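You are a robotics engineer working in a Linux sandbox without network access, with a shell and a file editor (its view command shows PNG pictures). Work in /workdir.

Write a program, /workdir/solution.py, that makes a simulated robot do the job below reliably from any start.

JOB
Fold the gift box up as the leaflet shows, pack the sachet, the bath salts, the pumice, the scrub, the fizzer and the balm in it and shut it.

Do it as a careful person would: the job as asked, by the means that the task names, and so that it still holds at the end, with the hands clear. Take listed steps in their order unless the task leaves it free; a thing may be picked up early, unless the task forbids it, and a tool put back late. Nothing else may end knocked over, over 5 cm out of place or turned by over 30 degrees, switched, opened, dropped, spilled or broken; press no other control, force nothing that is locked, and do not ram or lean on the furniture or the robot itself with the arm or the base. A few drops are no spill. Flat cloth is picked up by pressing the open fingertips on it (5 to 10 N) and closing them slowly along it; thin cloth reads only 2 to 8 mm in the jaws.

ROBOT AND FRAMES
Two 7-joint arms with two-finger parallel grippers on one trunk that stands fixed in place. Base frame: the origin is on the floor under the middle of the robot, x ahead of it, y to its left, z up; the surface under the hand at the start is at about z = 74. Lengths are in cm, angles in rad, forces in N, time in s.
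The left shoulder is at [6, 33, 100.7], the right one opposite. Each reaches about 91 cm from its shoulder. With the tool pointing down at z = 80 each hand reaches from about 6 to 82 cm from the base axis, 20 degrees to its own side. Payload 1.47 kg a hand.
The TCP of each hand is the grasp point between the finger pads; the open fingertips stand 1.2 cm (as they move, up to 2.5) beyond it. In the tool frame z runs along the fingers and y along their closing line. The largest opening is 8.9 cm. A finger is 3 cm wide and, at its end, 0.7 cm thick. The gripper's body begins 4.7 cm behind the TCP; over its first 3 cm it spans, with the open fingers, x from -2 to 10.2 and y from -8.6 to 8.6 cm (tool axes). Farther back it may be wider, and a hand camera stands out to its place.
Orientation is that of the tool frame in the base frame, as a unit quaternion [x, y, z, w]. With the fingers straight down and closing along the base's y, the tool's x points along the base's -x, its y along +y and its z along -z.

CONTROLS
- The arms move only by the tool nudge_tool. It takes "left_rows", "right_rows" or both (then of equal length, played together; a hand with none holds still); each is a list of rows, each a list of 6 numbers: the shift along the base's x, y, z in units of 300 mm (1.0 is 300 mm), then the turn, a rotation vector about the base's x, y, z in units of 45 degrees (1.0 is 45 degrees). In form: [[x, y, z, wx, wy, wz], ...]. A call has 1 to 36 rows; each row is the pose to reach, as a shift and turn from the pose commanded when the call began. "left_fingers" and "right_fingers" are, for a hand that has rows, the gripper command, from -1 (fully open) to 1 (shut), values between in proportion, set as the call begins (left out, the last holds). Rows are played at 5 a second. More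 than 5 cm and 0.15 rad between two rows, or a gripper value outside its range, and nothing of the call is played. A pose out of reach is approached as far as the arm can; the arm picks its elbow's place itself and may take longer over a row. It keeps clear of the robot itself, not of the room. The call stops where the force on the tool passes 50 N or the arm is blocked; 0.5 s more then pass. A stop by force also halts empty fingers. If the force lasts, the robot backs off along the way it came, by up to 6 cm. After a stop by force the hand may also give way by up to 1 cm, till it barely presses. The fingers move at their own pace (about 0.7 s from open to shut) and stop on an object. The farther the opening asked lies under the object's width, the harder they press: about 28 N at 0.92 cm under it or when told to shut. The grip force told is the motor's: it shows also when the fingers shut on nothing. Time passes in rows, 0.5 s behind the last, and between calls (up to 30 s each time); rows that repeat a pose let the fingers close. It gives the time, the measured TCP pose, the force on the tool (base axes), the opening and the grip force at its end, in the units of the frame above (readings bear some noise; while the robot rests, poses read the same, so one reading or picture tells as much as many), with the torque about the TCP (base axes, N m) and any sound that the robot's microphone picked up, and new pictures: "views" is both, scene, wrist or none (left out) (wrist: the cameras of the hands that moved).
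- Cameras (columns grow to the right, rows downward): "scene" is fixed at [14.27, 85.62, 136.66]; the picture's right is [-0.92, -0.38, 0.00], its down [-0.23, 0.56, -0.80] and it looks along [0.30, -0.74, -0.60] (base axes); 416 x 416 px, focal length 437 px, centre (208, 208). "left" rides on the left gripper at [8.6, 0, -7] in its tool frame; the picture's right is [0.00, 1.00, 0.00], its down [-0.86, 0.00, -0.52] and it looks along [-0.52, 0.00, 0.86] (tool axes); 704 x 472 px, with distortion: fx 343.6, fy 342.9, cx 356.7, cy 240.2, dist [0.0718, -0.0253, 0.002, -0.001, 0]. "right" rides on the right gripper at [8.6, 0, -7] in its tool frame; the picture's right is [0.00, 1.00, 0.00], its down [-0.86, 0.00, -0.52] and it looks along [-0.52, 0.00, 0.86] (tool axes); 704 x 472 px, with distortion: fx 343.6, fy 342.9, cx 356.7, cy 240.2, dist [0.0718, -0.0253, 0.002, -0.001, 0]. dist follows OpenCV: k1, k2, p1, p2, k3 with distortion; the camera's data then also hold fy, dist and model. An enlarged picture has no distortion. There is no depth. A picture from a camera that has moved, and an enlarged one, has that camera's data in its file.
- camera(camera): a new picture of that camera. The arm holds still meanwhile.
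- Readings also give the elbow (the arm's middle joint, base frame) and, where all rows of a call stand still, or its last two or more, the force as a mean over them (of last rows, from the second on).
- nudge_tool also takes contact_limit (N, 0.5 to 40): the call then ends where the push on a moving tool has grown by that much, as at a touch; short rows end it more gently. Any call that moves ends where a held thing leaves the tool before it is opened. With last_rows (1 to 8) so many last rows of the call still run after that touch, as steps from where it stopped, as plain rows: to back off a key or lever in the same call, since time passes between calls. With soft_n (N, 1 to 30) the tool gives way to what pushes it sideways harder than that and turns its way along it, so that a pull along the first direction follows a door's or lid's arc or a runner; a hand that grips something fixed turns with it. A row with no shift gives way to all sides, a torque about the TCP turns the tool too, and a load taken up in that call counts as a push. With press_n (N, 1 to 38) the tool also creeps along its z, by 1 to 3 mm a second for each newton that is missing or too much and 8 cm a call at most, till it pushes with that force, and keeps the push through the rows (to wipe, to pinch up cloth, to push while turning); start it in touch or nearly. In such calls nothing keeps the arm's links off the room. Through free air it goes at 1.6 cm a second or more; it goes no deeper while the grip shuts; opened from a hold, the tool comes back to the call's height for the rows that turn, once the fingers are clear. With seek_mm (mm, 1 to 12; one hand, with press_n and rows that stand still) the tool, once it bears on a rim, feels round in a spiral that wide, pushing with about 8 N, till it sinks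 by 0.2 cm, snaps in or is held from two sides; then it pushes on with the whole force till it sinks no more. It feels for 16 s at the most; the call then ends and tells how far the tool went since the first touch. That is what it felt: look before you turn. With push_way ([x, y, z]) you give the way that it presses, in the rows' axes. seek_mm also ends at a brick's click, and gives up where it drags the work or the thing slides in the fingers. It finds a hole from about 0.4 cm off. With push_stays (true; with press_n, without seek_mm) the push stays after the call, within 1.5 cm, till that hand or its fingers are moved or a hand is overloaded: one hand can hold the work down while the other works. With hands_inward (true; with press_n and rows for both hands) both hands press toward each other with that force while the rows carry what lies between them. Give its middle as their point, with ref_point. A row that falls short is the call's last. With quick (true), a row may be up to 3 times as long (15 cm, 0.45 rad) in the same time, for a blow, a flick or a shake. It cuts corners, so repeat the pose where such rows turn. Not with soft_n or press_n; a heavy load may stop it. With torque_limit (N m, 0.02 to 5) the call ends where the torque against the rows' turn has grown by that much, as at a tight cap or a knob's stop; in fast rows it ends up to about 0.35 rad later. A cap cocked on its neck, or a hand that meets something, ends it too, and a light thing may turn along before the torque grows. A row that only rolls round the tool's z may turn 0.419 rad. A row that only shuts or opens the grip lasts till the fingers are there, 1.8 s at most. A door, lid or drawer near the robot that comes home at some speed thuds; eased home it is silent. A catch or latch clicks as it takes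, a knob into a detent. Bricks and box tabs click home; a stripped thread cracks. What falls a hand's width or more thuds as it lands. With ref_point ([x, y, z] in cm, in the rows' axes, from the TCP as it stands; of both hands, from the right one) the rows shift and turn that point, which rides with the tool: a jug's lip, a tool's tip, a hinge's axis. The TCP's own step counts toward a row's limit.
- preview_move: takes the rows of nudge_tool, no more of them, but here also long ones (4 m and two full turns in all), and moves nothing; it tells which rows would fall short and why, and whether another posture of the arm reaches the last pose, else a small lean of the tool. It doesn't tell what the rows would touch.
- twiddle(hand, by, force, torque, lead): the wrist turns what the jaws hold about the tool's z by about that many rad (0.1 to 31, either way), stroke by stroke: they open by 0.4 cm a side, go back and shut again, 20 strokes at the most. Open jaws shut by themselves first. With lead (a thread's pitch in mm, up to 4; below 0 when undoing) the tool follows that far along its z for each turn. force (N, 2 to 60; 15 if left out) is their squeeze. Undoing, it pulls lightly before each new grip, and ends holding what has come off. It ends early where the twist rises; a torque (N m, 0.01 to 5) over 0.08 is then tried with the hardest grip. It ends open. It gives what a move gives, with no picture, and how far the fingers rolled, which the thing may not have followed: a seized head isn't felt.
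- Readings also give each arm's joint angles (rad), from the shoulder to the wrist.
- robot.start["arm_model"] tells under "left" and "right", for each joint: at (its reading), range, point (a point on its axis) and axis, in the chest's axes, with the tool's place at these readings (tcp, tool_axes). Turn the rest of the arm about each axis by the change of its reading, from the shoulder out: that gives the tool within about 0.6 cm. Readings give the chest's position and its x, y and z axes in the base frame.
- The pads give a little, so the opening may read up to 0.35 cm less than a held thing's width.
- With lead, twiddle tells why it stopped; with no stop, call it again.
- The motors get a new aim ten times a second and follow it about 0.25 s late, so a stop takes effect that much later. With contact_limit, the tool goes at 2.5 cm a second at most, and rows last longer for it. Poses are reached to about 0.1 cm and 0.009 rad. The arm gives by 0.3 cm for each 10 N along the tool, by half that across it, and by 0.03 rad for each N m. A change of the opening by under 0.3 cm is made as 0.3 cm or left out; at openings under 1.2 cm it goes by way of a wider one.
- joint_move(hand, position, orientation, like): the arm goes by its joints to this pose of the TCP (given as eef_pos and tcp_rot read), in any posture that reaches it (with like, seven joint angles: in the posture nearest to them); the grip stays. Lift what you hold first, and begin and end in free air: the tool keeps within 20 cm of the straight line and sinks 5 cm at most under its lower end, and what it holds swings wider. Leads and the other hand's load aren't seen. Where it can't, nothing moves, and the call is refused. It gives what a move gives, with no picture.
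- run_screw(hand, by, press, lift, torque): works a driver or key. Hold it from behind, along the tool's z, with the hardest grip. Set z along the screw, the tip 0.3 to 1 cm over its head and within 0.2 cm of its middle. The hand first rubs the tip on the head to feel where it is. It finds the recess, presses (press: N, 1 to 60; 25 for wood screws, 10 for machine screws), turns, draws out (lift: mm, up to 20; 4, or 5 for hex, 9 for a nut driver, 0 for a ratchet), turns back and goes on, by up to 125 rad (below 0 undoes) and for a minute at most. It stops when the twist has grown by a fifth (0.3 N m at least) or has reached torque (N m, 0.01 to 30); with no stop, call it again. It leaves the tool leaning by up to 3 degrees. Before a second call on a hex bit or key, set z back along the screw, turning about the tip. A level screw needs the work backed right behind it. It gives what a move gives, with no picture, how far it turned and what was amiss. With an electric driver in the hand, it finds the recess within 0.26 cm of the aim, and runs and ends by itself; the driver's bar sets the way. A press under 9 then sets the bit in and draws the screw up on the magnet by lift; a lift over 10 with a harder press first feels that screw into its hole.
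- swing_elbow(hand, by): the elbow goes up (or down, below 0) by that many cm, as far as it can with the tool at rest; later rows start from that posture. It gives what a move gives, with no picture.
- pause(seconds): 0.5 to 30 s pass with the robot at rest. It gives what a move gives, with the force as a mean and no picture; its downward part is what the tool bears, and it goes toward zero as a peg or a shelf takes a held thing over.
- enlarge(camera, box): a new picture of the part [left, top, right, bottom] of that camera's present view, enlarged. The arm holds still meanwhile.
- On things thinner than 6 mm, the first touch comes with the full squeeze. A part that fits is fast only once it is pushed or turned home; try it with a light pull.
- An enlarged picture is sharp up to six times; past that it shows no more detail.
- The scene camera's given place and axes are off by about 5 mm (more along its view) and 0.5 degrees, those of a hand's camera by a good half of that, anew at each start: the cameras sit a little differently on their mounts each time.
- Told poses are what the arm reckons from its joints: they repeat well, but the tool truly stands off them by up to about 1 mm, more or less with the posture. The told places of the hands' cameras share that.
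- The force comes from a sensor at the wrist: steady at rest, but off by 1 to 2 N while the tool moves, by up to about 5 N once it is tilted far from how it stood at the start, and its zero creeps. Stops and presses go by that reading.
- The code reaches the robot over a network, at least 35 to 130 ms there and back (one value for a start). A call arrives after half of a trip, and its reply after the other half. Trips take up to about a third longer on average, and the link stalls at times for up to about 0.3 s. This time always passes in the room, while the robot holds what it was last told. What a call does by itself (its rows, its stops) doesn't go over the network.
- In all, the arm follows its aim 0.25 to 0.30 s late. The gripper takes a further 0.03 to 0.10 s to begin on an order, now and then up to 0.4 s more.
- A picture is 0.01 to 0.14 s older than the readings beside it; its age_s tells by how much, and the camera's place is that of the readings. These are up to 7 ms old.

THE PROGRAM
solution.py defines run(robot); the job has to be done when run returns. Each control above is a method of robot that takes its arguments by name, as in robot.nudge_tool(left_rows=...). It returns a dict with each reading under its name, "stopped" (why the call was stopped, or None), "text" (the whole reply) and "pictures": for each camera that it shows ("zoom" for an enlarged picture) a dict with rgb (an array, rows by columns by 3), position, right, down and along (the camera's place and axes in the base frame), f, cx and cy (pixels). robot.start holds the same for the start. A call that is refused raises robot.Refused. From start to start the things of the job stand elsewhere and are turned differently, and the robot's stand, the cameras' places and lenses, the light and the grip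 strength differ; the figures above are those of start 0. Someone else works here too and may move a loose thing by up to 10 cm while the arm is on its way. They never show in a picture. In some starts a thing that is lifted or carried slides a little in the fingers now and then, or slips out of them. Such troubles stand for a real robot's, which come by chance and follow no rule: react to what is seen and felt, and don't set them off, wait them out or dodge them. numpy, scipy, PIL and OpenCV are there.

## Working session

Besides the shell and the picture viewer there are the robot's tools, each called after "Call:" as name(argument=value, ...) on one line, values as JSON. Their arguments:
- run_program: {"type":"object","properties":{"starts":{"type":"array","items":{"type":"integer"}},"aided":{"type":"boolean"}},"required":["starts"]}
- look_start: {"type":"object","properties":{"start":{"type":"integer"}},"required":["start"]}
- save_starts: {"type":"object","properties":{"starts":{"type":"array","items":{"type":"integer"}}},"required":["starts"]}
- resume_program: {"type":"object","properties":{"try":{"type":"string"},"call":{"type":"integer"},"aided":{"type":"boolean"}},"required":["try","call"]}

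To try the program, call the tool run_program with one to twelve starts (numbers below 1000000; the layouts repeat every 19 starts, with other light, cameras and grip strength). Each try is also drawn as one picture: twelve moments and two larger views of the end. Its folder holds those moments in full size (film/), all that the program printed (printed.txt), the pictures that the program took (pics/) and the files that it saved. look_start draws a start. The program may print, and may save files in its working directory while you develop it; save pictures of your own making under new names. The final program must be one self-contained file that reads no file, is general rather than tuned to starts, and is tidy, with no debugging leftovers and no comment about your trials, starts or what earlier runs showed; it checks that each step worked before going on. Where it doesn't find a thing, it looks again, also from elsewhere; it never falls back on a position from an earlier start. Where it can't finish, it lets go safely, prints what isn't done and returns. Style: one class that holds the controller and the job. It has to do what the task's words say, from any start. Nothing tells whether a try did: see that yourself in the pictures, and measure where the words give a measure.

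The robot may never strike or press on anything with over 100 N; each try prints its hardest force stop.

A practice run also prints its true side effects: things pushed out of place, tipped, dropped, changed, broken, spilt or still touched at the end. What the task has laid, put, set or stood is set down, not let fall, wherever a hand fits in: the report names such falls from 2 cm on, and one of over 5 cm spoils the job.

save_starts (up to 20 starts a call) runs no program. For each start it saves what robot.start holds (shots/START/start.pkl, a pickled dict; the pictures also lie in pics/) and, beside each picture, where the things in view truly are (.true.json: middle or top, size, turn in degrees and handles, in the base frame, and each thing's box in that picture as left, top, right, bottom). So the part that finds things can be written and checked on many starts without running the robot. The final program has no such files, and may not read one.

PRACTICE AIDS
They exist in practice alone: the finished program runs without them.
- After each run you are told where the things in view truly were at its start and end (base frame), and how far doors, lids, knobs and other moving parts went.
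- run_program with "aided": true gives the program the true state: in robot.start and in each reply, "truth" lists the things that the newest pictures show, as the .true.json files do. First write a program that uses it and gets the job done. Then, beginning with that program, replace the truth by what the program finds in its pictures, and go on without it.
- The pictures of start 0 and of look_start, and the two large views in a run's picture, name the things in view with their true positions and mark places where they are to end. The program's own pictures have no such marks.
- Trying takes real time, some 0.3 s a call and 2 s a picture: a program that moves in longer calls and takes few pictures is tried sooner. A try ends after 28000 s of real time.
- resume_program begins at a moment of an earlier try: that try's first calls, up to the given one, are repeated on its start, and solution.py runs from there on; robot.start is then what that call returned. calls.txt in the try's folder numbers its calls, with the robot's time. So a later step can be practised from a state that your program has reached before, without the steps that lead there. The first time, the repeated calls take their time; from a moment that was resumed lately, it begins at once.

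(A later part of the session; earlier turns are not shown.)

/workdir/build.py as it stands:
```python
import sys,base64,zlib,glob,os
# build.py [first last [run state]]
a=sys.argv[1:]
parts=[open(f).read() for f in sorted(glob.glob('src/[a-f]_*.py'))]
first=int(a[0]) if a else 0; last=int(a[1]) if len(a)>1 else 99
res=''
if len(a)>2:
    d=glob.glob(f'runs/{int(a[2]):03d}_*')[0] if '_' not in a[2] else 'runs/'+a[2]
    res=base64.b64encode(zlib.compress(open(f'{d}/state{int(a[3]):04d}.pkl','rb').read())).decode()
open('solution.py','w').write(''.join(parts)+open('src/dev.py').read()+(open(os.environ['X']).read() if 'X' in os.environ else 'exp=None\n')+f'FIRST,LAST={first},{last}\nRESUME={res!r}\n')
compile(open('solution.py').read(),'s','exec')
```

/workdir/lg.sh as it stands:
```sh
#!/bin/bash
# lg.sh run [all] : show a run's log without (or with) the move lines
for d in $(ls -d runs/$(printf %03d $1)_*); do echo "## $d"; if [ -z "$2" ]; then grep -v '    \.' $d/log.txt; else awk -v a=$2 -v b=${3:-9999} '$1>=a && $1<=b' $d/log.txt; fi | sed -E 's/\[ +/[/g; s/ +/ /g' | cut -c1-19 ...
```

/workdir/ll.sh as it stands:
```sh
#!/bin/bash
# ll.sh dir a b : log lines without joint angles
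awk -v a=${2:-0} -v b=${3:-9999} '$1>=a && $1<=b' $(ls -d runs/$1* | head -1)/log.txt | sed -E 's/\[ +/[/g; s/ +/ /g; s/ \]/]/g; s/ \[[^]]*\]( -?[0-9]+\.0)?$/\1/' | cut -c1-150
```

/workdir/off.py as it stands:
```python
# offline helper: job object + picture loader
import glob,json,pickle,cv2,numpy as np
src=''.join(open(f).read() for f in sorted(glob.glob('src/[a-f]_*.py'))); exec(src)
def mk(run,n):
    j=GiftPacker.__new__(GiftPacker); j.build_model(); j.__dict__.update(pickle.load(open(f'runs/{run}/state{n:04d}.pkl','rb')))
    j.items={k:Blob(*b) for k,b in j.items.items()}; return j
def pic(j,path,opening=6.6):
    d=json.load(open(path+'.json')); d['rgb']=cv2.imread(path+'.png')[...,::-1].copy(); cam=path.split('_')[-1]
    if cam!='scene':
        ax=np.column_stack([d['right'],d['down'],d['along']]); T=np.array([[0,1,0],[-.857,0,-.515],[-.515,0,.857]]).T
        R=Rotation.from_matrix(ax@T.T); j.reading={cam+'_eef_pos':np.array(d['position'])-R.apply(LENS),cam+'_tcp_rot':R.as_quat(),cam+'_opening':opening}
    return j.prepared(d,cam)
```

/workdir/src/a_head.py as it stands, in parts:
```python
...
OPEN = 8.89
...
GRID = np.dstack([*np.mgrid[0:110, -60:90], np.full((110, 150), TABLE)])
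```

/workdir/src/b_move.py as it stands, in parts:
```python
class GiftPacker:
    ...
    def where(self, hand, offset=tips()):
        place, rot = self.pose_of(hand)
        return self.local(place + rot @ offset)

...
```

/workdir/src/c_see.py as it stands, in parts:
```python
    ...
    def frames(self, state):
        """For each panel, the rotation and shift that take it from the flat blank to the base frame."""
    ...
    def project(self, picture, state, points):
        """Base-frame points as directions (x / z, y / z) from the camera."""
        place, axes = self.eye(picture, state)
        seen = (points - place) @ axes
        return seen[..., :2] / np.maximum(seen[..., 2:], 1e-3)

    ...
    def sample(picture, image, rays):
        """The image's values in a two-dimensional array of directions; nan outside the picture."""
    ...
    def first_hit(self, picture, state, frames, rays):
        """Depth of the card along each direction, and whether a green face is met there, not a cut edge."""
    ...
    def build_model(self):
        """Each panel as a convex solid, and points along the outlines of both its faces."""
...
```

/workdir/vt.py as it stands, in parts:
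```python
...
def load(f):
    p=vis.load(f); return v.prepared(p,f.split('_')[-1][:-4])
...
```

Call:
resume_program(try="080_start210", call=369, aided=true)

```text
start 210: the program ran to its end; ended at 690 s after 43 calls; force stops 0; side effects: gift box front is still touched; gift box inner is still touched; picture: runs/085_start210/film.png
truly, at the start (base frame, cm): gift box middle [67.9, 23.4, 74.1], turned 38.0 degrees; sachet middle [58.6, -13.4, 75.6], turned 65.0 degrees; gift box inside top [67.8, 23.6, 74.3], turned 38.0 degrees; bath salts middle [78.1, -14.5, 75.7], turned 56.0 degrees; pumice middle [66.2, -17.9, 75.5], turned 61.0 degrees; scrub middle [74.0, -22.0, 75.6], turned 53.0 degrees; fizzer middle [62.8, -5.8, 75.6], turned 61.0 degrees; balm middle [70.5, -10.2, 75.4], turned 71.0 degrees; gift box left side middle [58.4, 16.0, 74.1], turned to 0.0 degrees (shut 90.0, open 0.0); gift box left back ear middle [51.9, 24.2, 74.1], turned to 0.0 degrees (shut 90.0, open 0.0); gift box left front ear middle [65.1, 7.5, 74.1], turned to -0.0 degrees (shut 90.0, open 0.0); gift box left lid wing middle [46.2, 33.0, 74.1], turned to 0.0 degrees (shut 90.0, open 0.0); gift box back wall middle [61.3, 31.7, 74.1], turned to -0.0 degrees (shut 90.0, open 0.0); pink toiletry tray middle [68.3, -14.0, 74.6], turned 61.0 degrees; gift box front wall middle [74.4, 15.1, 74.1], turned to -0.0 degrees (shut 90.0, open 0.0); gift box lid middle [55.1, 39.6, 74.1], turned to -0.0 degrees (shut 90.0, open 0.0)
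truly, at the end (base frame, cm): gift box middle [63.0, 13.1, 74.2], turned 0.0 degrees; sachet middle [58.6, -13.4, 75.6], turned 65.0 degrees; gift box inside top [63.0, 13.2, 74.3], turned 0.0 degrees; bath salts middle [78.1, -14.5, 75.7], turned 56.0 degrees; pumice middle [66.2, -17.9, 75.5], turned 61.0 degrees; scrub middle [74.0, -22.0, 75.6], turned 53.0 degrees; fizzer middle [62.8, -5.8, 75.6], turned 61.0 degrees; balm middle [70.5, -10.2, 75.4], turned 71.0 degrees; gift box wall top middle [63.0, 5.2, 79.0], turned to 81.2 degrees (shut 90.0, open 0.0); gift box inner wall middle [63.0, 5.5, 76.7], turned to 99.3 degrees (shut 90.0, open 0.0); gift box front wall middle [63.0, 4.9, 76.6], turned to 89.6 degrees (shut 90.0, open 0.0); gift box left front ear middle [56.2, 5.2, 76.6], turned to 89.6 degrees (shut 90.0, open 0.0); gift box right front ear middle [69.7, 5.2, 76.6], turned to 89.6 degrees (shut 90.0, open 0.0); gift box left side middle [53.3, 13.1, 76.6], turned to 89.1 degrees (shut 90.0, open 0.0); gift box right side middle [72.7, 13.1, 76.6], turned to 88.9 degrees (shut 90.0, open 0.0); gift box lid flap middle [63.0, 33.9, 91.8], turned to -2.5 degrees (shut 90.0, open 0.0)
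truly, parts that move: gift box left side turns from 90 (shut) to 0 (open) degrees: 0 at the start, 0 to 89.1 on the way, 89.1 at the end; gift box left back ear turns from 90 (shut) to 0 (open) degrees: 0 at the start, 0 to 87.3 on the way, 87.3 at the end; gift box left front ear turns from 90 (shut) to 0 (open) degrees: -0 at the start, -0 to 90 on the way, 89.6 at the end; gift box left lid wing turns from 90 (shut) to 0 (open) degrees: 0 at the start, 0 to 0.1 on the way, 0.1 at the end; gift box back wall turns from 90 (shut) to 0 (open) degrees: -0 at the start, -0.7 to -0 on the way, -0.5 at the end; gift box front wall turns from 90 (shut) to 0 (open) degrees: -0 at the start, -0 to 90.5 on the way, 89.6 at the end; gift box lid turns from 90 (shut) to 0 (open) degrees: -0 at the start, -0 to 52.6 on the way, 24.5 at the end; gift box wall top turns from 90 (shut) to 0 (open) degrees: 80.3 at the start, 80.3 to 81.4 on the way, 81.2 at the end
done 412 689.6
```

```bash
cd /workdir && ./ll.sh 085 384 | sed -E 's/ t[0-9]+ / /; s/fwr.* iw[0-9/]+//; s/ nw[0-9].*fbe[0-9/]+/ ../' | cut -c1-90 | head -40
```

```text
384 look2 l 46/48 63.10 13.12 -0.0 e(0.2 0.0 -0.0)  ..
385 . move l [-0.03 28.45 -0.19] [0.1 -0.1 0.5] 8.84 g0
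386 . move l [-0.01 28.45 -0.85] [0.2 -0.2 0.8] 8.84 g0
387 . move l [0.04 28.51 -0.94] [-0.9 0. 3.5] 8.92 g2
388 . move l [0.09 27.49 -0.92] [0.3 4.8 4.4] 8.88 g1
389 . move l [0.1 27.34 -0.94] [-0. 6.3 4.4] 8.92 g2
390 . move l [0.12 27.24 -0.97] [0.1 7.9 5.1] 8.92 g1
391 . move l [-0.02 26.65 0.26] [1.2 11.7 1.] 8.92 g1
392 . move l [0.2 18.93 14.63] [0.2 6.6 8.4] 8.92 g1
393 . move l [0.21 18.93 14.65] [0.4 6.7 8.6] 8.92 g2
394 . move l [0.01 29.27 17.64] [0.3 -0.1 1.] 8.84 g0
395 . move l [0.01 29.24 17.63] [0.3 -0.2 0.8] 8.84 g0
396 . move l [1.05 21.99 30.55] [-0. 0.1 0.6] 8.84 g0
397 . move l [1.07 21.95 30.6] [-0. 0.2 0.6] 8.84 g0
398 look3 l 246/268 63.03 13.09 -0.1 e(0.0 -0.0 -0.1)  l19/53 ..
398 == the back wall
399 . move l [1.13 21.97 30.6] [-0. 0.2 0.6] 8.84 g0
400 . move l [0.04 32.33 12.34] [0.3 0.8 0.3] 5.95 g0
401 . move l [0.02 32.43 10.] [0.6 0.9 0.8] 5.95 g0
402 . move l [-0. 28.84 6.43] [0.3 1. 0.6] 5.95 g0
403 . move l [0.02 28.8 6.44] [0.5 -0. 1.1] 0.33 g25
404 . move l [0.02 3.56 21.58] [-0. 1.2 -0.8] 0.33 g24
406 . move l [0. 20.48 18.17] [1. -0.3 0.1] 0.29 g25
407 . move l [0. 20.48 18.17] [0.5 0.4 0.6] 3.0 g0
408 . move l [-0.02 22.79 22.6] [0.5 0.2 0.6] 3.0 g0
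409 . move l [-0.02 22.75 22.78] [0.2 0.5 0.5] 3.0 g0
410 . move l [1.12 21.93 30.65] [-0.2 -0.1 0.7] 3.0 g0
411 . move l [1.13 21.93 30.67] [-0.2 0.1 0.7] 3.0 g0
412 look4 l 183/207 63.00 13.10 -0.0 e(-0.0 0.0 -0.0)  bw36/-0 l24 fl-3 ..
```

```bash
cd /workdir && python3 build.py
```

```text
(no output)
```

Call:
run_program(starts=[228,236,242,230,232,234], aided=true)

```text
start 228: the program ran to its end; ended at 1062 s after 701 calls; force stops 0; side effects: none; picture: runs/086_start228/film.png
truly, at the start (base frame, cm): gift box middle [38.0, 16.4, 74.1], turned 2.0 degrees; sachet middle [53.0, -29.7, 75.6], turned -125.0 degrees; gift box inside top [38.0, 16.6, 74.3], turned 2.0 degrees; bath salts middle [33.9, -25.4, 75.7], turned -134.0 degrees; pumice middle [46.2, -24.1, 75.5], turned -129.0 degrees; scrub middle [39.3, -18.7, 75.6], turned -137.0 degrees; fizzer middle [47.5, -36.5, 75.6], turned -129.0 degrees; balm middle [40.7, -31.0, 75.4], turned -119.0 degrees; pink toiletry tray middle [43.5, -27.5, 74.6], turned -129.0 degrees; gift box wall top middle [38.5, 3.1, 74.1], turned to -0.0 degrees (shut 90.0, open 0.0); gift box front wall middle [38.4, 5.8, 74.1], turned to -0.0 degrees (shut 90.0, open 0.0); gift box inner wall middle [38.6, 0.4, 74.1], turned to 0.0 degrees (shut 90.0, open 0.0); gift box right front ear middle [50.4, 6.1, 74.1], turned to -0.0 degrees (shut 90.0, open 0.0); gift box left front ear middle [26.4, 5.2, 74.1], turned to -0.0 degrees (shut 90.0, open 0.0); gift box leaflet middle [65.7, 12.9, 87.3], turned -95.0 degrees; gift box right side middle [50.1, 16.8, 74.1], turned to 0.0 degrees (shut 90.0, open 0.0)
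truly, at the end (base frame, cm): gift box middle [39.1, 19.5, 74.1], turned 0.0 degrees; gift box inside top [39.1, 19.7, 74.3], turned 0.0 degrees; gift box wall top middle [39.1, 11.7, 79.0], turned to 82.1 degrees (shut 90.0, open 0.0); gift box right front ear middle [45.8, 11.6, 76.6], turned to 89.6 degrees (shut 90.0, open 0.0); gift box front wall middle [39.1, 11.3, 76.6], turned to 89.5 degrees (shut 90.0, open 0.0); gift box lid flap middle [39.1, 12.3, 77.0], turned to 88.3 degrees (shut 90.0, open 0.0); gift box inner wall middle [39.1, 12.0, 76.7], turned to 98.2 degrees (shut 90.0, open 0.0); gift box lid middle [39.1, 20.0, 78.9], turned to 90.6 degrees (shut 90.0, open 0.0); gift box right lid wing middle [48.0, 19.7, 77.1], turned to 101.0 degrees (shut 90.0, open 0.0); gift box leaflet middle [65.7, 12.9, 87.3], turned -95.0 degrees; gift box right side middle [48.8, 19.4, 76.6], turned to 89.1 degrees (shut 90.0, open 0.0); gift box left lid wing middle [30.3, 19.8, 77.1], turned to 101.0 degrees (shut 90.0, open 0.0); gift box left side middle [29.5, 19.6, 76.6], turned to 90.1 degrees (shut 90.0, open 0.0); gift box right back ear middle [46.2, 27.3, 76.6], turned to 89.5 degrees (shut 90.0, open 0.0); gift box back wall middle [39.2, 27.7, 76.6], turned to 89.5 degrees (shut 90.0, open 0.0); pink toiletry tray middle [43.5, -27.5, 74.6], turned -129.0 degrees
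truly, parts that move: gift box wall top turns from 90 (shut) to 0 (open) degrees: -0 at the start, -0 to 98.1 on the way, 82.1 at the end; gift box front wall turns from 90 (shut) to 0 (open) degrees: -0 at the start, -0 to 90.5 on the way, 89.5 at the end; gift box inner wall turns from 90 (shut) to 0 (open) degrees: 0 at the start, 0 to 108.9 on the way, 98.2 at the end; gift box right front ear turns from 90 (shut) to 0 (open) degrees: -0 at the start, -27.9 to 146 on the way, 89.6 at the end; gift box left front ear turns from 90 (shut) to 0 (open) degrees: -0 at the start, -64.5 to 148.5 on the way, 89.6 at the end; gift box right side turns from 90 (shut) to 0 (open) degrees: 0 at the start, 0 to 146.7 on the way, 89.1 at the end; gift box lid turns from 90 (shut) to 0 (open) degrees: 0 at the start, 0 to 90.6 on the way, 90.6 at the end; gift box back wall turns from 90 (shut) to 0 (open) degrees: -0 at the start, -0.8 to 90.6 on the way, 89.5 at the end
the near wall: the edge of the near wall slipped off the pad
packing the sachet: a finger has landed on something
done 701 1062.1

start 236: the program ran to its end; ended at 1080 s after 758 calls; force stops 0; side effects: gift sachet is still touched; picture: runs/086_start236/film.png
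truly, at the start (base frame, cm): gift box middle [66.1, 29.2, 74.1], turned -4.0 degrees; sachet middle [68.0, -24.9, 75.6], turned 172.0 degrees; gift box inside top [66.2, 29.4, 74.3], turned -4.0 degrees; bath salts middle [63.3, -5.9, 75.7], turned 163.0 degrees; pumice middle [70.0, -16.3, 75.5], turned 168.0 degrees; scrub middle [71.7, -7.7, 75.6], turned 160.0 degrees; fizzer middle [59.5, -23.1, 75.6], turned 168.0 degrees; balm middle [61.4, -14.5, 75.4], turned 178.0 degrees; gift box front wall middle [65.4, 18.6, 74.1], turned to -0.0 degrees (shut 90.0, open 0.0); gift box wall top middle [65.2, 15.9, 74.1], turned to -0.0 degrees (shut 90.0, open 0.0); gift box left front ear middle [53.3, 19.4, 74.1], turned to -0.0 degrees (shut 90.0, open 0.0); gift box inner wall middle [65.0, 13.2, 74.1], turned to -0.0 degrees (shut 90.0, open 0.0); gift box left side middle [54.1, 30.1, 74.1], turned to 0.0 degrees (shut 90.0, open 0.0); gift box right front ear middle [77.4, 17.6, 74.1], turned to -0.0 degrees (shut 90.0, open 0.0); gift box right side middle [78.2, 28.3, 74.1], turned to 0.0 degrees (shut 90.0, open 0.0); gift box back wall middle [66.9, 39.7, 74.1], turned to -0.0 degrees (shut 90.0, open 0.0)
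truly, at the end (base frame, cm): gift box middle [31.9, -10.8, 8.6], turned -162.0 degrees; sachet middle [13.3, -3.7, 75.0], turned -87.0 degrees; gift box inside top [31.8, -10.5, 8.5], turned -162.0 degrees; bath salts middle [63.3, -5.9, 75.7], turned 163.0 degrees; pumice middle [70.0, -16.3, 75.5], turned 168.0 degrees; scrub middle [71.7, -7.7, 75.6], turned 160.0 degrees; fizzer middle [59.5, -23.1, 75.6], turned 168.0 degrees; balm middle [61.4, -14.5, 75.4], turned 178.0 degrees; pink toiletry tray middle [65.7, -15.4, 74.6], turned 168.0 degrees
truly, parts that move: gift box front wall turns from 90 (shut) to 0 (open) degrees: -0 at the start, -0 to 90.6 on the way, 89.5 at the end; gift box wall top turns from 90 (shut) to 0 (open) degrees: -0 at the start, -0 to 98.5 on the way, 81.4 at the end; gift box left front ear turns from 90 (shut) to 0 (open) degrees: -0 at the start, -56.4 to 146.6 on the way, 89.6 at the end; gift box inner wall turns from 90 (shut) to 0 (open) degrees: -0 at the start, -0 to 109.8 on the way, 97.6 at the end; gift box left side turns from 90 (shut) to 0 (open) degrees: 0 at the start, 0 to 153.9 on the way, 90 at the end; gift box right front ear turns from 90 (shut) to 0 (open) degrees: -0 at the start, -26.4 to 143.8 on the way, 89.8 at the end; gift box right side turns from 90 (shut) to 0 (open) degrees: 0 at the start, 0 to 145.6 on the way, 88.7 at the end; gift box back wall turns from 90 (shut) to 0 (open) degrees: -0 at the start, -0 to -0 on the way, 0 at the end
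packing the sachet: the left hand does not get to its place
packing the sachet: the right hand does not get to its place
packing the sachet: it is not in sight
packing the sachet: it is not in sight
packing the sachet: the right hand does not get to its place
run > pack_all > ensure > ensure RuntimeError('packing the sachet has failed')

start 242: the program ran to its end; ended at 1122 s after 746 calls; force stops 0; side effects: none; picture: runs/086_start242/film.png
truly, at the start (base frame, cm): gift box middle [33.8, 13.2, 74.1], turned -10.0 degrees; sachet middle [26.6, -21.1, 75.6], turned 16.0 degrees; gift box inside top [33.9, 13.3, 74.3], turned -10.0 degrees; bath salts middle [38.7, -36.5, 75.7], turned 7.0 degrees; pumice middle [28.3, -29.7, 75.5], turned 12.0 degrees; scrub middle [30.3, -38.3, 75.6], turned 4.0 degrees; fizzer middle [35.1, -19.2, 75.6], turned 12.0 degrees; balm middle [36.9, -27.8, 75.4], turned 22.0 degrees; gift box leaflet middle [67.4, 9.1, 87.3], turned -96.0 degrees; gift box right front ear middle [43.8, 0.5, 74.1], turned to -0.0 degrees (shut 90.0, open 0.0); gift box right side middle [45.7, 11.1, 74.1], turned to 0.0 degrees (shut 90.0, open 0.0); gift box front wall middle [32.0, 2.7, 74.1], turned to -0.0 degrees (shut 90.0, open 0.0); gift box wall top middle [31.5, 0.1, 74.1], turned to -0.0 degrees (shut 90.0, open 0.0); gift box inner wall middle [31.0, -2.6, 74.1], turned to 0.0 degrees (shut 90.0, open 0.0); pink toiletry tray middle [32.6, -28.8, 74.6], turned 12.0 degrees; gift box right back ear middle [47.5, 21.4, 74.1], turned to 0.0 degrees (shut 90.0, open 0.0)
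truly, at the end (base frame, cm): gift box middle [41.2, 19.6, 74.1], turned 0.0 degrees; gift box inside top [41.2, 19.7, 74.3], turned 0.0 degrees; gift box wall top middle [41.2, 11.7, 79.0], turned to 82.5 degrees (shut 90.0, open 0.0); gift box right front ear middle [48.0, 11.7, 76.6], turned to 89.6 degrees (shut 90.0, open 0.0); gift box front wall middle [41.2, 11.4, 76.6], turned to 89.5 degrees (shut 90.0, open 0.0); gift box lid flap middle [41.2, 12.4, 77.0], turned to 87.5 degrees (shut 90.0, open 0.0); gift box inner wall middle [41.2, 12.1, 76.7], turned to 98.0 degrees (shut 90.0, open 0.0); gift box leaflet middle [67.4, 9.1, 87.3], turned -96.0 degrees; gift box lid middle [41.2, 20.1, 78.9], turned to 91.1 degrees (shut 90.0, open 0.0); gift box right lid wing middle [50.1, 19.8, 77.1], turned to 101.1 degrees (shut 90.0, open 0.0); gift box right side middle [50.9, 19.6, 76.6], turned to 89.1 degrees (shut 90.0, open 0.0); gift box left lid wing middle [32.4, 19.9, 77.1], turned to 100.8 degrees (shut 90.0, open 0.0); gift box left side middle [31.6, 19.6, 76.6], turned to 90.0 degrees (shut 90.0, open 0.0); gift box right back ear middle [48.2, 27.4, 76.6], turned to 89.5 degrees (shut 90.0, open 0.0); gift box back wall middle [41.2, 27.8, 76.6], turned to 89.0 degrees (shut 90.0, open 0.0); pink toiletry tray middle [32.6, -28.8, 74.6], turned 12.0 degrees
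truly, parts that move: gift box right front ear turns from 90 (shut) to 0 (open) degrees: -0 at the start, -27.9 to 144.6 on the way, 89.6 at the end; gift box right side turns from 90 (shut) to 0 (open) degrees: 0 at the start, 0 to 146.6 on the way, 89.1 at the end; gift box front wall turns from 90 (shut) to 0 (open) degrees: -0 at the start, -0 to 90.5 on the way, 89.5 at the end; gift box wall top turns from 90 (shut) to 0 (open) degrees: -0 at the start, -0 to 97.7 on the way, 82.5 at the end; gift box inner wall turns from 90 (shut) to 0 (open) degrees: 0 at the start, 0 to 109.6 on the way, 98 at the end; gift box right back ear turns from 90 (shut) to 0 (open) degrees: 0 at the start, -27.9 to 144 on the way, 89.5 at the end; gift box lid turns from 90 (shut) to 0 (open) degrees: 0 at the start, 0 to 91.1 on the way, 91.1 at the end; gift box left lid wing turns from 90 (shut) to 0 (open) degrees: 0 at the start, 0 to 172 on the way, 100.8 at the end
packing the balm: the jaws have missed it
packing the scrub: it is not in sight
packing the scrub: a finger has landed on something
done 746 1121.6

start 230: the program ran to its end; ended at 1023 s after 637 calls; force stops 0; side effects: none; picture: runs/086_start230/film.png
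truly, at the start (base frame, cm): gift box middle [50.4, 15.8, 74.1], turned 5.0 degrees; sachet middle [63.7, -24.7, 75.6], turned -130.0 degrees; gift box inside top [50.4, 16.0, 74.3], turned 5.0 degrees; bath salts middle [45.2, -18.5, 75.7], turned -139.0 degrees; pumice middle [57.6, -18.4, 75.5], turned -134.0 degrees; scrub middle [51.2, -12.4, 75.6], turned -142.0 degrees; fizzer middle [57.7, -30.9, 75.6], turned -134.0 degrees; balm middle [51.4, -24.7, 75.4], turned -124.0 degrees; gift box left side middle [38.4, 14.8, 74.1], turned to 0.0 degrees (shut 90.0, open 0.0); gift box front wall middle [51.3, 5.3, 74.1], turned to -0.0 degrees (shut 90.0, open 0.0); gift box left front ear middle [39.3, 4.1, 74.1], turned to -0.0 degrees (shut 90.0, open 0.0); gift box wall top middle [51.6, 2.5, 74.1], turned to -0.0 degrees (shut 90.0, open 0.0); gift box inner wall middle [51.8, -0.1, 74.1], turned to 0.0 degrees (shut 90.0, open 0.0); gift box back wall middle [49.5, 26.4, 74.1], turned to -0.0 degrees (shut 90.0, open 0.0); gift box left back ear middle [37.5, 25.3, 74.1], turned to 0.0 degrees (shut 90.0, open 0.0); gift box right side middle [62.4, 16.9, 74.1], turned to 0.0 degrees (shut 90.0, open 0.0)
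truly, at the end (base frame, cm): gift box middle [43.2, 18.6, 74.1], turned 0.0 degrees; gift box inside top [43.2, 18.8, 74.3], turned 0.0 degrees; gift box wall top middle [43.2, 10.7, 79.0], turned to 82.4 degrees (shut 90.0, open 0.0); gift box right front ear middle [49.9, 10.8, 76.6], turned to 89.6 degrees (shut 90.0, open 0.0); gift box front wall middle [43.2, 10.4, 76.6], turned to 89.4 degrees (shut 90.0, open 0.0); gift box lid flap middle [43.2, 11.5, 76.9], turned to 88.2 degrees (shut 90.0, open 0.0); gift box inner wall middle [43.2, 11.1, 76.7], turned to 96.8 degrees (shut 90.0, open 0.0); gift box lid middle [43.2, 19.2, 78.9], turned to 91.6 degrees (shut 90.0, open 0.0); gift box right lid wing middle [52.0, 18.9, 77.1], turned to 100.9 degrees (shut 90.0, open 0.0); gift box right side middle [52.8, 18.6, 76.6], turned to 89.2 degrees (shut 90.0, open 0.0); gift box left lid wing middle [34.3, 18.9, 77.1], turned to 100.8 degrees (shut 90.0, open 0.0); pink toiletry tray middle [54.5, -21.6, 74.6], turned -134.0 degrees; gift box left side middle [33.5, 18.6, 76.6], turned to 89.9 degrees (shut 90.0, open 0.0); gift box right back ear middle [50.1, 26.4, 76.6], turned to 89.5 degrees (shut 90.0, open 0.0); gift box back wall middle [43.2, 26.8, 76.6], turned to 88.6 degrees (shut 90.0, open 0.0); gift box leaflet middle [82.4, 23.0, 87.3], turned -99.0 degrees
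truly, parts that move: gift box left side turns from 90 (shut) to 0 (open) degrees: 0 at the start, 0 to 155.2 on the way, 89.9 at the end; gift box front wall turns from 90 (shut) to 0 (open) degrees: -0 at the start, -0 to 90.5 on the way, 89.4 at the end; gift box left front ear turns from 90 (shut) to 0 (open) degrees: -0 at the start, -60.6 to 148.3 on the way, 89.6 at the end; gift box wall top turns from 90 (shut) to 0 (open) degrees: -0 at the start, -0 to 97.4 on the way, 82.4 at the end; gift box inner wall turns from 90 (shut) to 0 (open) degrees: 0 at the start, 0 to 109 on the way, 96.8 at the end; gift box back wall turns from 90 (shut) to 0 (open) degrees: -0 at the start, -0 to 90.6 on the way, 88.6 at the end; gift box left back ear turns from 90 (shut) to 0 (open) degrees: 0 at the start, -60.5 to 147.2 on the way, 89.5 at the end; gift box right side turns from 90 (shut) to 0 (open) degrees: 0 at the start, 0 to 145.8 on the way, 89.2 at the end
packing the fizzer: the jaws have missed it
done 637 1023.0

start 232: the program ran to its end; ended at 1066 s after 647 calls; force stops 0; side effects: none; picture: runs/086_start232/film.png
truly, at the start (base frame, cm): gift box middle [57.3, 16.7, 74.1], turned 9.0 degrees; sachet middle [55.7, -13.6, 75.6], turned -57.0 degrees; gift box inside top [57.3, 16.9, 74.3], turned 9.0 degrees; bath salts middle [44.4, -29.5, 75.7], turned -66.0 degrees; pumice middle [47.9, -17.6, 75.5], turned -61.0 degrees; scrub middle [40.2, -22.0, 75.6], turned -69.0 degrees; fizzer middle [59.9, -21.2, 75.6], turned -61.0 degrees; balm middle [52.1, -25.3, 75.4], turned -51.0 degrees; pink toiletry tray middle [50.0, -21.5, 74.6], turned -61.0 degrees; gift box left side middle [45.4, 14.9, 74.1], turned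 to 0.0 degrees (shut 90.0, open 0.0); gift box left front ear middle [47.0, 4.3, 74.1], turned to -0.0 degrees (shut 90.0, open 0.0); gift box left back ear middle [43.8, 25.3, 74.1], turned to 0.0 degrees (shut 90.0, open 0.0); gift box front wall middle [58.9, 6.3, 74.1], turned to -0.0 degrees (shut 90.0, open 0.0); gift box wall top middle [59.3, 3.6, 74.1], turned to -0.0 degrees (shut 90.0, open 0.0); gift box back wall middle [55.6, 27.2, 74.1], turned to -0.0 degrees (shut 90.0, open 0.0); gift box inner wall middle [59.7, 0.9, 74.1], turned to 0.0 degrees (shut 90.0, open 0.0)
truly, at the end (base frame, cm): gift box middle [43.2, 18.5, 74.1], turned 0.0 degrees; gift box inside top [43.2, 18.6, 74.3], turned 0.0 degrees; gift box wall top middle [43.2, 10.6, 79.0], turned to 82.3 degrees (shut 90.0, open 0.0); gift box right front ear middle [49.9, 10.6, 76.6], turned to 89.6 degrees (shut 90.0, open 0.0); gift box front wall middle [43.2, 10.3, 76.6], turned to 89.5 degrees (shut 90.0, open 0.0); gift box lid flap middle [43.2, 11.4, 76.9], turned to 86.4 degrees (shut 90.0, open 0.0); gift box inner wall middle [43.2, 11.0, 76.7], turned to 98.1 degrees (shut 90.0, open 0.0); gift box lid middle [43.2, 19.1, 78.9], turned to 92.0 degrees (shut 90.0, open 0.0); gift box right lid wing middle [52.1, 18.8, 77.1], turned to 97.6 degrees (shut 90.0, open 0.0); gift box right side middle [52.8, 18.5, 76.6], turned to 89.2 degrees (shut 90.0, open 0.0); pink toiletry tray middle [50.0, -21.5, 74.6], turned -61.0 degrees; gift box left lid wing middle [34.3, 18.8, 77.1], turned to 100.3 degrees (shut 90.0, open 0.0); gift box left side middle [33.5, 18.5, 76.6], turned to 89.9 degrees (shut 90.0, open 0.0); gift box right back ear middle [50.1, 26.3, 76.6], turned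 to 89.4 degrees (shut 90.0, open 0.0); gift box back wall middle [43.1, 26.7, 76.6], turned to 88.2 degrees (shut 90.0, open 0.0); gift box leaflet middle [83.7, 6.0, 87.3], turned -84.0 degrees
truly, parts that move: gift box left side turns from 90 (shut) to 0 (open) degrees: 0 at the start, 0 to 151.2 on the way, 89.9 at the end; gift box left front ear turns from 90 (shut) to 0 (open) degrees: -0 at the start, -46.7 to 147.2 on the way, 89.6 at the end; gift box left back ear turns from 90 (shut) to 0 (open) degrees: 0 at the start, -46.7 to 146.5 on the way, 89.5 at the end; gift box front wall turns from 90 (shut) to 0 (open) degrees: -0 at the start, -0 to 90.5 on the way, 89.5 at the end; gift box wall top turns from 90 (shut) to 0 (open) degrees: -0 at the start, -0 to 98.2 on the way, 82.3 at the end; gift box back wall turns from 90 (shut) to 0 (open) degrees: -0 at the start, -0 to 90.6 on the way, 88.2 at the end; gift box inner wall turns from 90 (shut) to 0 (open) degrees: 0 at the start, 0 to 110.2 on the way, 98.1 at the end; gift box lid turns from 90 (shut) to 0 (open) degrees: 0 at the start, 0 to 92 on the way, 92 at the end
done 647 1065.6

start 234: the program ran to its end; ended at 1111 s after 693 calls; force stops 0; side effects: none; picture: runs/086_start234/film.png
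truly, at the start (base frame, cm): gift box middle [59.8, 25.8, 74.1], turned -4.0 degrees; sachet middle [46.1, -18.1, 75.6], turned 84.0 degrees; gift box inside top [59.8, 25.9, 74.3], turned -4.0 degrees; bath salts middle [64.9, -12.8, 75.7], turned 75.0 degrees; pumice middle [54.7, -19.8, 75.5], turned 80.0 degrees; scrub middle [63.4, -21.2, 75.6], turned 72.0 degrees; fizzer middle [47.6, -9.5, 75.6], turned 80.0 degrees; balm middle [56.3, -11.1, 75.4], turned 90.0 degrees; gift box left front ear middle [47.0, 15.9, 74.1], turned to -0.0 degrees (shut 90.0, open 0.0); pink toiletry tray middle [55.5, -15.5, 74.6], turned 80.0 degrees; gift box wall top middle [58.8, 12.5, 74.1], turned to -0.0 degrees (shut 90.0, open 0.0); gift box inner wall middle [58.6, 9.8, 74.1], turned to 0.0 degrees (shut 90.0, open 0.0); gift box left side middle [47.8, 26.7, 74.1], turned to 0.0 degrees (shut 90.0, open 0.0); gift box front wall middle [59.0, 15.2, 74.1], turned to -0.0 degrees (shut 90.0, open 0.0); gift box left back ear middle [48.6, 37.2, 74.1], turned to 0.0 degrees (shut 90.0, open 0.0); gift box right front ear middle [71.0, 14.2, 74.1], turned to -0.0 degrees (shut 90.0, open 0.0)
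truly, at the end (base frame, cm): gift box middle [43.1, 18.4, 74.1], turned 0.0 degrees; gift box inside top [43.1, 18.6, 74.3], turned 0.0 degrees; gift box wall top middle [43.1, 10.6, 79.0], turned to 82.5 degrees (shut 90.0, open 0.0); gift box right front ear middle [49.9, 10.5, 76.6], turned to 89.6 degrees (shut 90.0, open 0.0); gift box front wall middle [43.1, 10.2, 76.6], turned to 89.5 degrees (shut 90.0, open 0.0); gift box lid flap middle [43.1, 11.3, 77.0], turned to 87.4 degrees (shut 90.0, open 0.0); gift box inner wall middle [43.1, 10.9, 76.7], turned to 97.8 degrees (shut 90.0, open 0.0); gift box lid middle [43.1, 19.0, 78.9], turned to 91.2 degrees (shut 90.0, open 0.0); gift box right lid wing middle [52.0, 18.7, 77.1], turned to 101.0 degrees (shut 90.0, open 0.0); gift box right side middle [52.8, 18.4, 76.6], turned to 89.2 degrees (shut 90.0, open 0.0); pink toiletry tray middle [55.5, -15.5, 74.6], turned 80.0 degrees; gift box left lid wing middle [34.3, 18.7, 77.1], turned to 100.9 degrees (shut 90.0, open 0.0); gift box left side middle [33.5, 18.4, 76.6], turned to 90.1 degrees (shut 90.0, open 0.0); gift box right back ear middle [50.1, 26.2, 76.6], turned to 89.5 degrees (shut 90.0, open 0.0); gift box back wall middle [43.1, 26.6, 76.6], turned to 88.9 degrees (shut 90.0, open 0.0)
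truly, parts that move: gift box left front ear turns from 90 (shut) to 0 (open) degrees: -0 at the start, -62.4 to 147.1 on the way, 89.6 at the end; gift box wall top turns from 90 (shut) to 0 (open) degrees: -0 at the start, -0 to 98.2 on the way, 82.5 at the end; gift box inner wall turns from 90 (shut) to 0 (open) degrees: 0 at the start, 0 to 108 on the way, 97.8 at the end; gift box left side turns from 90 (shut) to 0 (open) degrees: 0 at the start, 0 to 155.8 on the way, 90.1 at the end; gift box front wall turns from 90 (shut) to 0 (open) degrees: -0 at the start, -0 to 90.6 on the way, 89.5 at the end; gift box left back ear turns from 90 (shut) to 0 (open) degrees: 0 at the start, -62.4 to 146.4 on the way, 89.5 at the end; gift box right front ear turns from 90 (shut) to 0 (open) degrees: -0 at the start, -27.4 to 146.7 on the way, 89.6 at the end; gift box lid turns from 90 (shut) to 0 (open) degrees: 0 at the start, 0 to 91.2 on the way, 91.2 at the end
the near wall: the edge of the near wall slipped off the pad
packing the fizzer: stopped in row 4 (right hand): the held thing left the tool; the commanded pose is now the measured one
done 693 1111.0
```

```bash
cd /workdir && ./lg.sh 86 | awk '/start236/{f=1} /start242/{f=0} f' | grep -v SWING | awk '/== the front wall/{f=1} f' | sed -E 's/ t[0-9]+ / /; s/fwr.* iw[0-9/]+//; s/ (nw|nfe|nbe|fw|ffe|fbe)[0-9/]+//g' | grep -vE "held thing" | cut -c1-100 | head -64; grep -E "spot|survey" runs/086_start236/log.txt | cut -c1-60 | tr '\n' ';'
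```

```text
281 == the front wall
285 look28 r 47/58 57.58 21.14 -2.0 e(-0.1 0.0 0.0)
293 look29 r 42/52 57.82 21.43 -1.9 e(0.0 -0.1 0.1) wt11/17 iw9/2
328 HEARD click, click
342 look30 lr 382/397 57.63 21.43 -2.1 e(-0.1 0.0 -0.1) 
342 spot [47. 17.]
342 == moving the box within reach
346 look31 r 74/74 57.66 21.44 -2.2 e(-0.0 0.0 -0.2) 
353 look32 l 183/215 46.85 17.06 0.3 e(-0.0 -0.0 0.3) 
353 == lifting the lid
357 look33 l 52/52 47.03 17.08 0.5 e(0.1 -0.0 0.5) 
369 look34 l 226/247 46.79 16.97 0.5 e(-0.1 -0.0 -0.5)  l17/52
369 == the back wall
383 look35 l 185/206 46.79 16.92 0.3 e(-0.1 -0.1 0.3)  bw35/0 l25 fl-3
383 spot [47. 17.]
383 spot [47. 17.]
383 == moving the box within reach
386 look36 l 171/245 46.97 17.09 16.5 e(-0.1 -0.1 -0.5)  bw34/0 l24 fl-3
386 == the far wing
400 look37 l 176/256 46.96 17.07 16.5 e(-0.1 -0.1 -0.5)  bw35/0 l22 fl-3/-5 fwg80
400 == the far wing
417 look38 l 208/271 46.96 17.06 16.8 e(-0.1 -0.1 -0.2)  bw36/0 l22/24 fl-3/-5 fwg101
417 spot [47. 17.]
417 == moving the box within reach
420 look39 l 191/209 47.03 17.00 -7.2 e(-0.2 0.0 -0.2)  bw35/0 l22 fl-3/-5 fwg102
420 == the near wing
434 look40 l 182/201 47.04 16.99 -7.3 e(-0.2 -0.0 -0.3)  bw37/0 l20/23 fl-3/-5 nwg79 fwg102
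434 == the near wing
451 look41 l 184/204 47.07 16.98 -7.3 e(-0.1 -0.0 -0.3)  bw37/0 l21/24 fl-3/-5 nwg92 fwg101
451 spot [47. 17.]
451 == moving the box within reach
454 look42 l 179/201 47.01 17.02 -0.2 e(-0.1 -0.1 -0.2)  bw37/0 l21/24 fl-3/-5 nwg92 fwg101
454 == the flap
468 look43 l 261/286 46.96 17.03 -0.1 e(-0.1 -0.1 -0.1)  bw31/0 l22 fl53 nwg92 fwg101
476 sight sachet [68. -25.] 177 e [0. -0.1] 0
476 sight bath salts [63.4 -5.9] 196 e [0.1 0. ] 0
476 sight pumice [70.2 -16.3] 168 e [0.2 -0. ] 0
476 sight fizzer [59.7 -23.3] 202 e [0.2 -0.2] 0
476 sight balm [61.4 -14.6] 213 e [-0. -0.1] 0
479 HEARD thud
486 sight scrub [71.9 -7.5] 239 e [0.2 0.2] 0
486 == packing the sachet
486 grip [-8. 0. 0.]
492 sight sachet [67.9 -25. ] 181 e [-0.1 -0.1] 0
502 look44 r 0/34 46.96 17.03 -0.1 e(14.9 28.3 162.9)  bw31/0 l22 fl53 nwg92 fwg101
503 look45 l 0/286 46.96 17.03 -0.1 e(14.9 28.3 162.9)  bw31/0 l22 fl53 nwg92 fwg101
505 look46 l 0/287 46.96 17.03 -0.1 e(14.9 28.3 162.9)  bw31/0 l22 fl53 nwg92 fwg101
506 look47 l 0/158 33.46 -0.97 17.9 e(1.4 10.3 180.9)  bw31/0 l22 fl53 nwg92 fwg101
510 look48 l 29/274 34.02 -1.08 15.2 e(1.9 10.2 178.2)  bw30/0 l22/24 fl53 nwg92 fwg101
511 look49 l 0/135 17.46 -11.97 65.9 e(-14.6 -0.7 228.9)  bw31/0 l22 fl53 nwg92 fwg101
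515 look50 l 0/186 17.46 -11.97 65.9 e(-14.6 -0.7 228.9)  bw31/0 l22 fl53 nwg92 fwg101
516 look51 l 0/37 -0.54 -4.47 92.9 e(-32.6 6.8 255.9)  bw31/0 l22 fl53 nwg92 fwg101
518 look52 r 0/33 -0.54 -4.47 92.9 e(-32.6 6.7 255.9)  bw31/0 l22 fl53 nwg92 fwg101
519 look53 l 0/37 -0.54 -4.47 92.9 e(-32.6 6.7 255.9)  bw31/0 l22 fl53 nwg92 fwg101
523 look54 l 0/173 -0.54 -4.47 92.9 e(-32.6 6.7 255.9)  bw31/0 l22 fl53 nwg92 fwg101
524 look55 l 0/101 15.46 -22.47 110.9 e(-16.6 -11.3 273.9)  bw31/0 l22 fl53 nwg92 fwg101
526 SHORT left 7.7 [-0.063, -1.461, 0.719, 2.29, 0.707, 1.859, 0.485]
527 SHORT left 7.68 [-0.061, -1.463, 0.717, 2.293, 0.709, 1.857, 0.485]
531 STOP stopped in row 4 (right hand): the force on the tool changed by as much as was asked; the c
538 SHORT left 12.17 [-0.133, -1.288, 0.613, 2.002, 0.602, 1.986, 0.496]
539 SHORT left 12.17 [-0.133, -1.288, 0.613, 2.002, 0.602, 1.986, 0.496]
547 SHORT right 10.77 [0.438, -1.63, 0.335, 2.71, 0.323, 1.871, 0.309]
548 SHORT right 8.99 [0.684, -1.637, 0.29, 2.768, 0.232, 1.845, 0.506]
560 UNWIND right
11 t17 survey edge 32 65.58 29.05 -4.2 e(-0.5 -0.1 -0.2);43 t54 spot [63. 21.];110 t163 spot [57. 21.];342 t542 spot [47. 17.];383 t614 spot [47. 17.];383 t614 spot [47. 17.];417 t676 spot [47. 17.];451 t739 spot [47. 17.];
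```

```bash
cd /workdir && python3 -c "
import cv2,numpy as np,glob
a=[cv2.resize(cv2.imread(f'runs/086_start{s}/free.png'),(300,220),interpolation=0) for s in (236,234,242)]
f=sorted(glob.glob('runs/086_start236/pics/*.png'))[3:8]; print(f)
b=[cv2.resize(cv2.imread(x),(450,302)) for x in f[1:5]]
cv2.imwrite('v.png',np.vstack([np.hstack(a),np.hstack(b[:2]),np.hstack(b[2:])]))"; grep -h "survey edge" runs/086*/log.txt | cut -c1-50; python3 -c "
import pickle,glob
d=pickle.load(open(sorted(glob.glob('/workdir/runs/086_start236/look001.pkl'))[0],'rb')); print(d.keys(), [ (p['camera'],p['position']) for p in d['pictures']])"
```

```text
['runs/086_start236/pics/004_right.png', 'runs/086_start236/pics/006_left.png', 'runs/086_start236/pics/009_left.png', 'runs/086_start236/pics/011_left.png', 'runs/086_start236/pics/013_left.png']
11 t15 survey edge 18 37.52 16.19 1.9 e(-0.5 -0.2 
11 t17 survey edge 30 50.08 15.59 4.7 e(-0.3 -0.2 
11 t19 survey edge 32 56.87 16.59 8.7 e(-0.4 -0.1 
11 t18 survey edge 29 59.61 25.75 -4.1 e(-0.2 -0.1
11 t17 survey edge 32 65.58 29.05 -4.2 e(-0.5 -0.1
11 t15 survey edge 17 33.42 13.06 -9.9 e(-0.4 -0.1
dict_keys(['starts', 'after', 'guesses', 'truth', 'reading', 'pictures', 'n']) [('right', array([ 48.69,  -5.92, 111.  ])), ('left', array([ 66.98,  45.86, 123.94])), ('left', array([ 70.95,  29.88, 123.89])), ('left', array([ 49.97,  35.92, 121.94])), ('left', array([ 71.01,  41.84, 123.93]))]
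```

View /workdir/v.png

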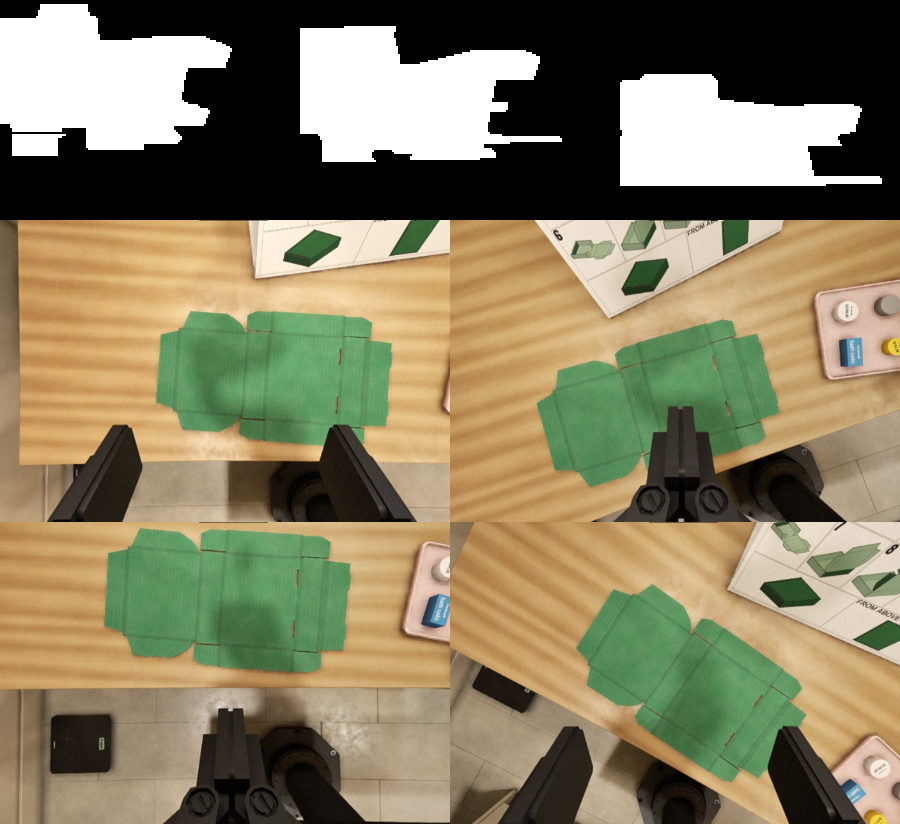

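```bash
cd /workdir && cat > te.py <<'EOF'
exec(open('/workdir/off.py').read())
import re
EDGE=dict(zip(range(19),(18,47,28,38,33,27,38,22,47,33,28,17.5,21,35,18.7,33,38,22.5,23)))
def surveys():
    for d in sorted(glob.glob('runs/06[78]_*')+glob.glob('runs/080_*')+glob.glob('runs/08[6-9]_*')+glob.glob('runs/09*')):
        try: L=pickle.load(open(d+'/look001.pkl','rb'))
        except Exception: continue
        if len(L['pictures'])<4: continue
        j=GiftPacker.__new__(GiftPacker); j.build_model(); j.box=L['after']
        fs=[f[:-4] for f in sorted(glob.glob(d+'/pics/*.png')) if '/000_' not in f][:len(L['pictures'])]
        ops={4:[0,OPEN,0,0] if '080' in d else [0]+[OPEN]*3,5:[0,OPEN,0,0,OPEN]}[len(fs)]
        yield d,j,[pic(j,f,o) for f,o in zip(fs,ops)],EDGE[int(d.split('start')[1])%19]
if __name__=='__main__':
  import warnings; warnings.simplefilter('ignore')
  for d,j,ps,e in surveys():
    vals=[]
    for p in ps[1:]:
        rays=j.project(p,j.box,GRID); r,g,b=np.moveaxis(j.sample(p,p['rgb'],rays),-1,0)
        depth,_=j.first_hit(p,j.box,j.frames(j.box),rays.reshape(-1,2)); out=cv2.distanceTransform(np.uint8(np.isinf(depth).reshape(r.shape)),cv2.DIST_L2,3)
        w=g-b; ref=np.nanpercentile(w[(out>1)&(out<4)],60)
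        vals.append(np.where(out>1,w/ref,np.nan)[:,60:140])
    prof=np.nanmedian(np.hstack(vals),1); e=int(e)
    print(d[5:],e,'floor',np.nanmax(prof[max(e-14,0):e-2]).round(2),'wood',np.nanmin(prof[e+2:int(j.box['x'])]).round(2),' '.join(f'{v:.2f}' for v in prof[e-3:e+4]))
EOF
python3 te.py
```

```text
067_start190 18 floor 0.11 wood 0.99 0.03 0.03 0.01 0.38 0.95 0.99 0.99
067_start191 47 floor 0.35 wood 1.03 0.21 0.20 0.18 0.16 0.94 1.05 1.13
067_start193 38 floor 0.48 wood 0.93 0.43 0.41 0.41 0.81 0.98 0.99 0.96
067_start195 27 floor 0.42 wood 1.07 0.12 0.13 0.17 0.20 0.62 1.10 1.11
067_start198 47 floor 0.49 wood 0.93 0.40 0.40 0.40 0.39 0.92 0.99 1.00
067_start204 18 floor 0.12 wood 0.97 0.10 0.03 0.16 0.94 0.94 0.97 1.02
080_start209 18 floor 0.56 wood 1.01 0.12 0.09 0.03 0.94 0.99 1.01 1.01
080_start210 47 floor 0.39 wood 1.01 0.34 0.34 0.32 0.33 0.94 1.02 1.05
080_start212 38 floor 0.42 wood 0.89 0.40 0.40 0.39 0.80 0.92 0.96 0.95
080_start214 27 floor 0.38 wood 1.09 0.19 0.22 0.23 0.28 1.01 1.09 1.10
080_start217 47 floor 0.27 wood 0.84 0.22 0.21 0.20 0.20 0.84 0.87 0.94
080_start223 18 floor 0.12 wood 0.94 0.03 0.03 0.03 0.80 0.93 0.94 0.98
086_start228 18 floor 0.17 wood 0.96 0.05 0.04 0.04 0.92 0.97 0.98 0.96
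086_start230 28 floor 0.32 wood 0.22 0.29 0.28 0.27 0.22 0.20 0.22 0.27
086_start232 33 floor 0.18 wood 0.97 0.13 0.12 0.11 0.92 0.96 0.98 0.98
086_start234 38 floor 0.51 wood 0.98 0.43 0.45 0.46 0.90 1.00 1.02 1.02
086_start236 47 floor 0.48 wood 0.98 0.42 0.42 0.43 0.59 0.96 0.99 0.99
086_start242 18 floor 0.07 wood 1.03 0.05 0.05 0.15 1.01 1.03 1.05 1.04
```

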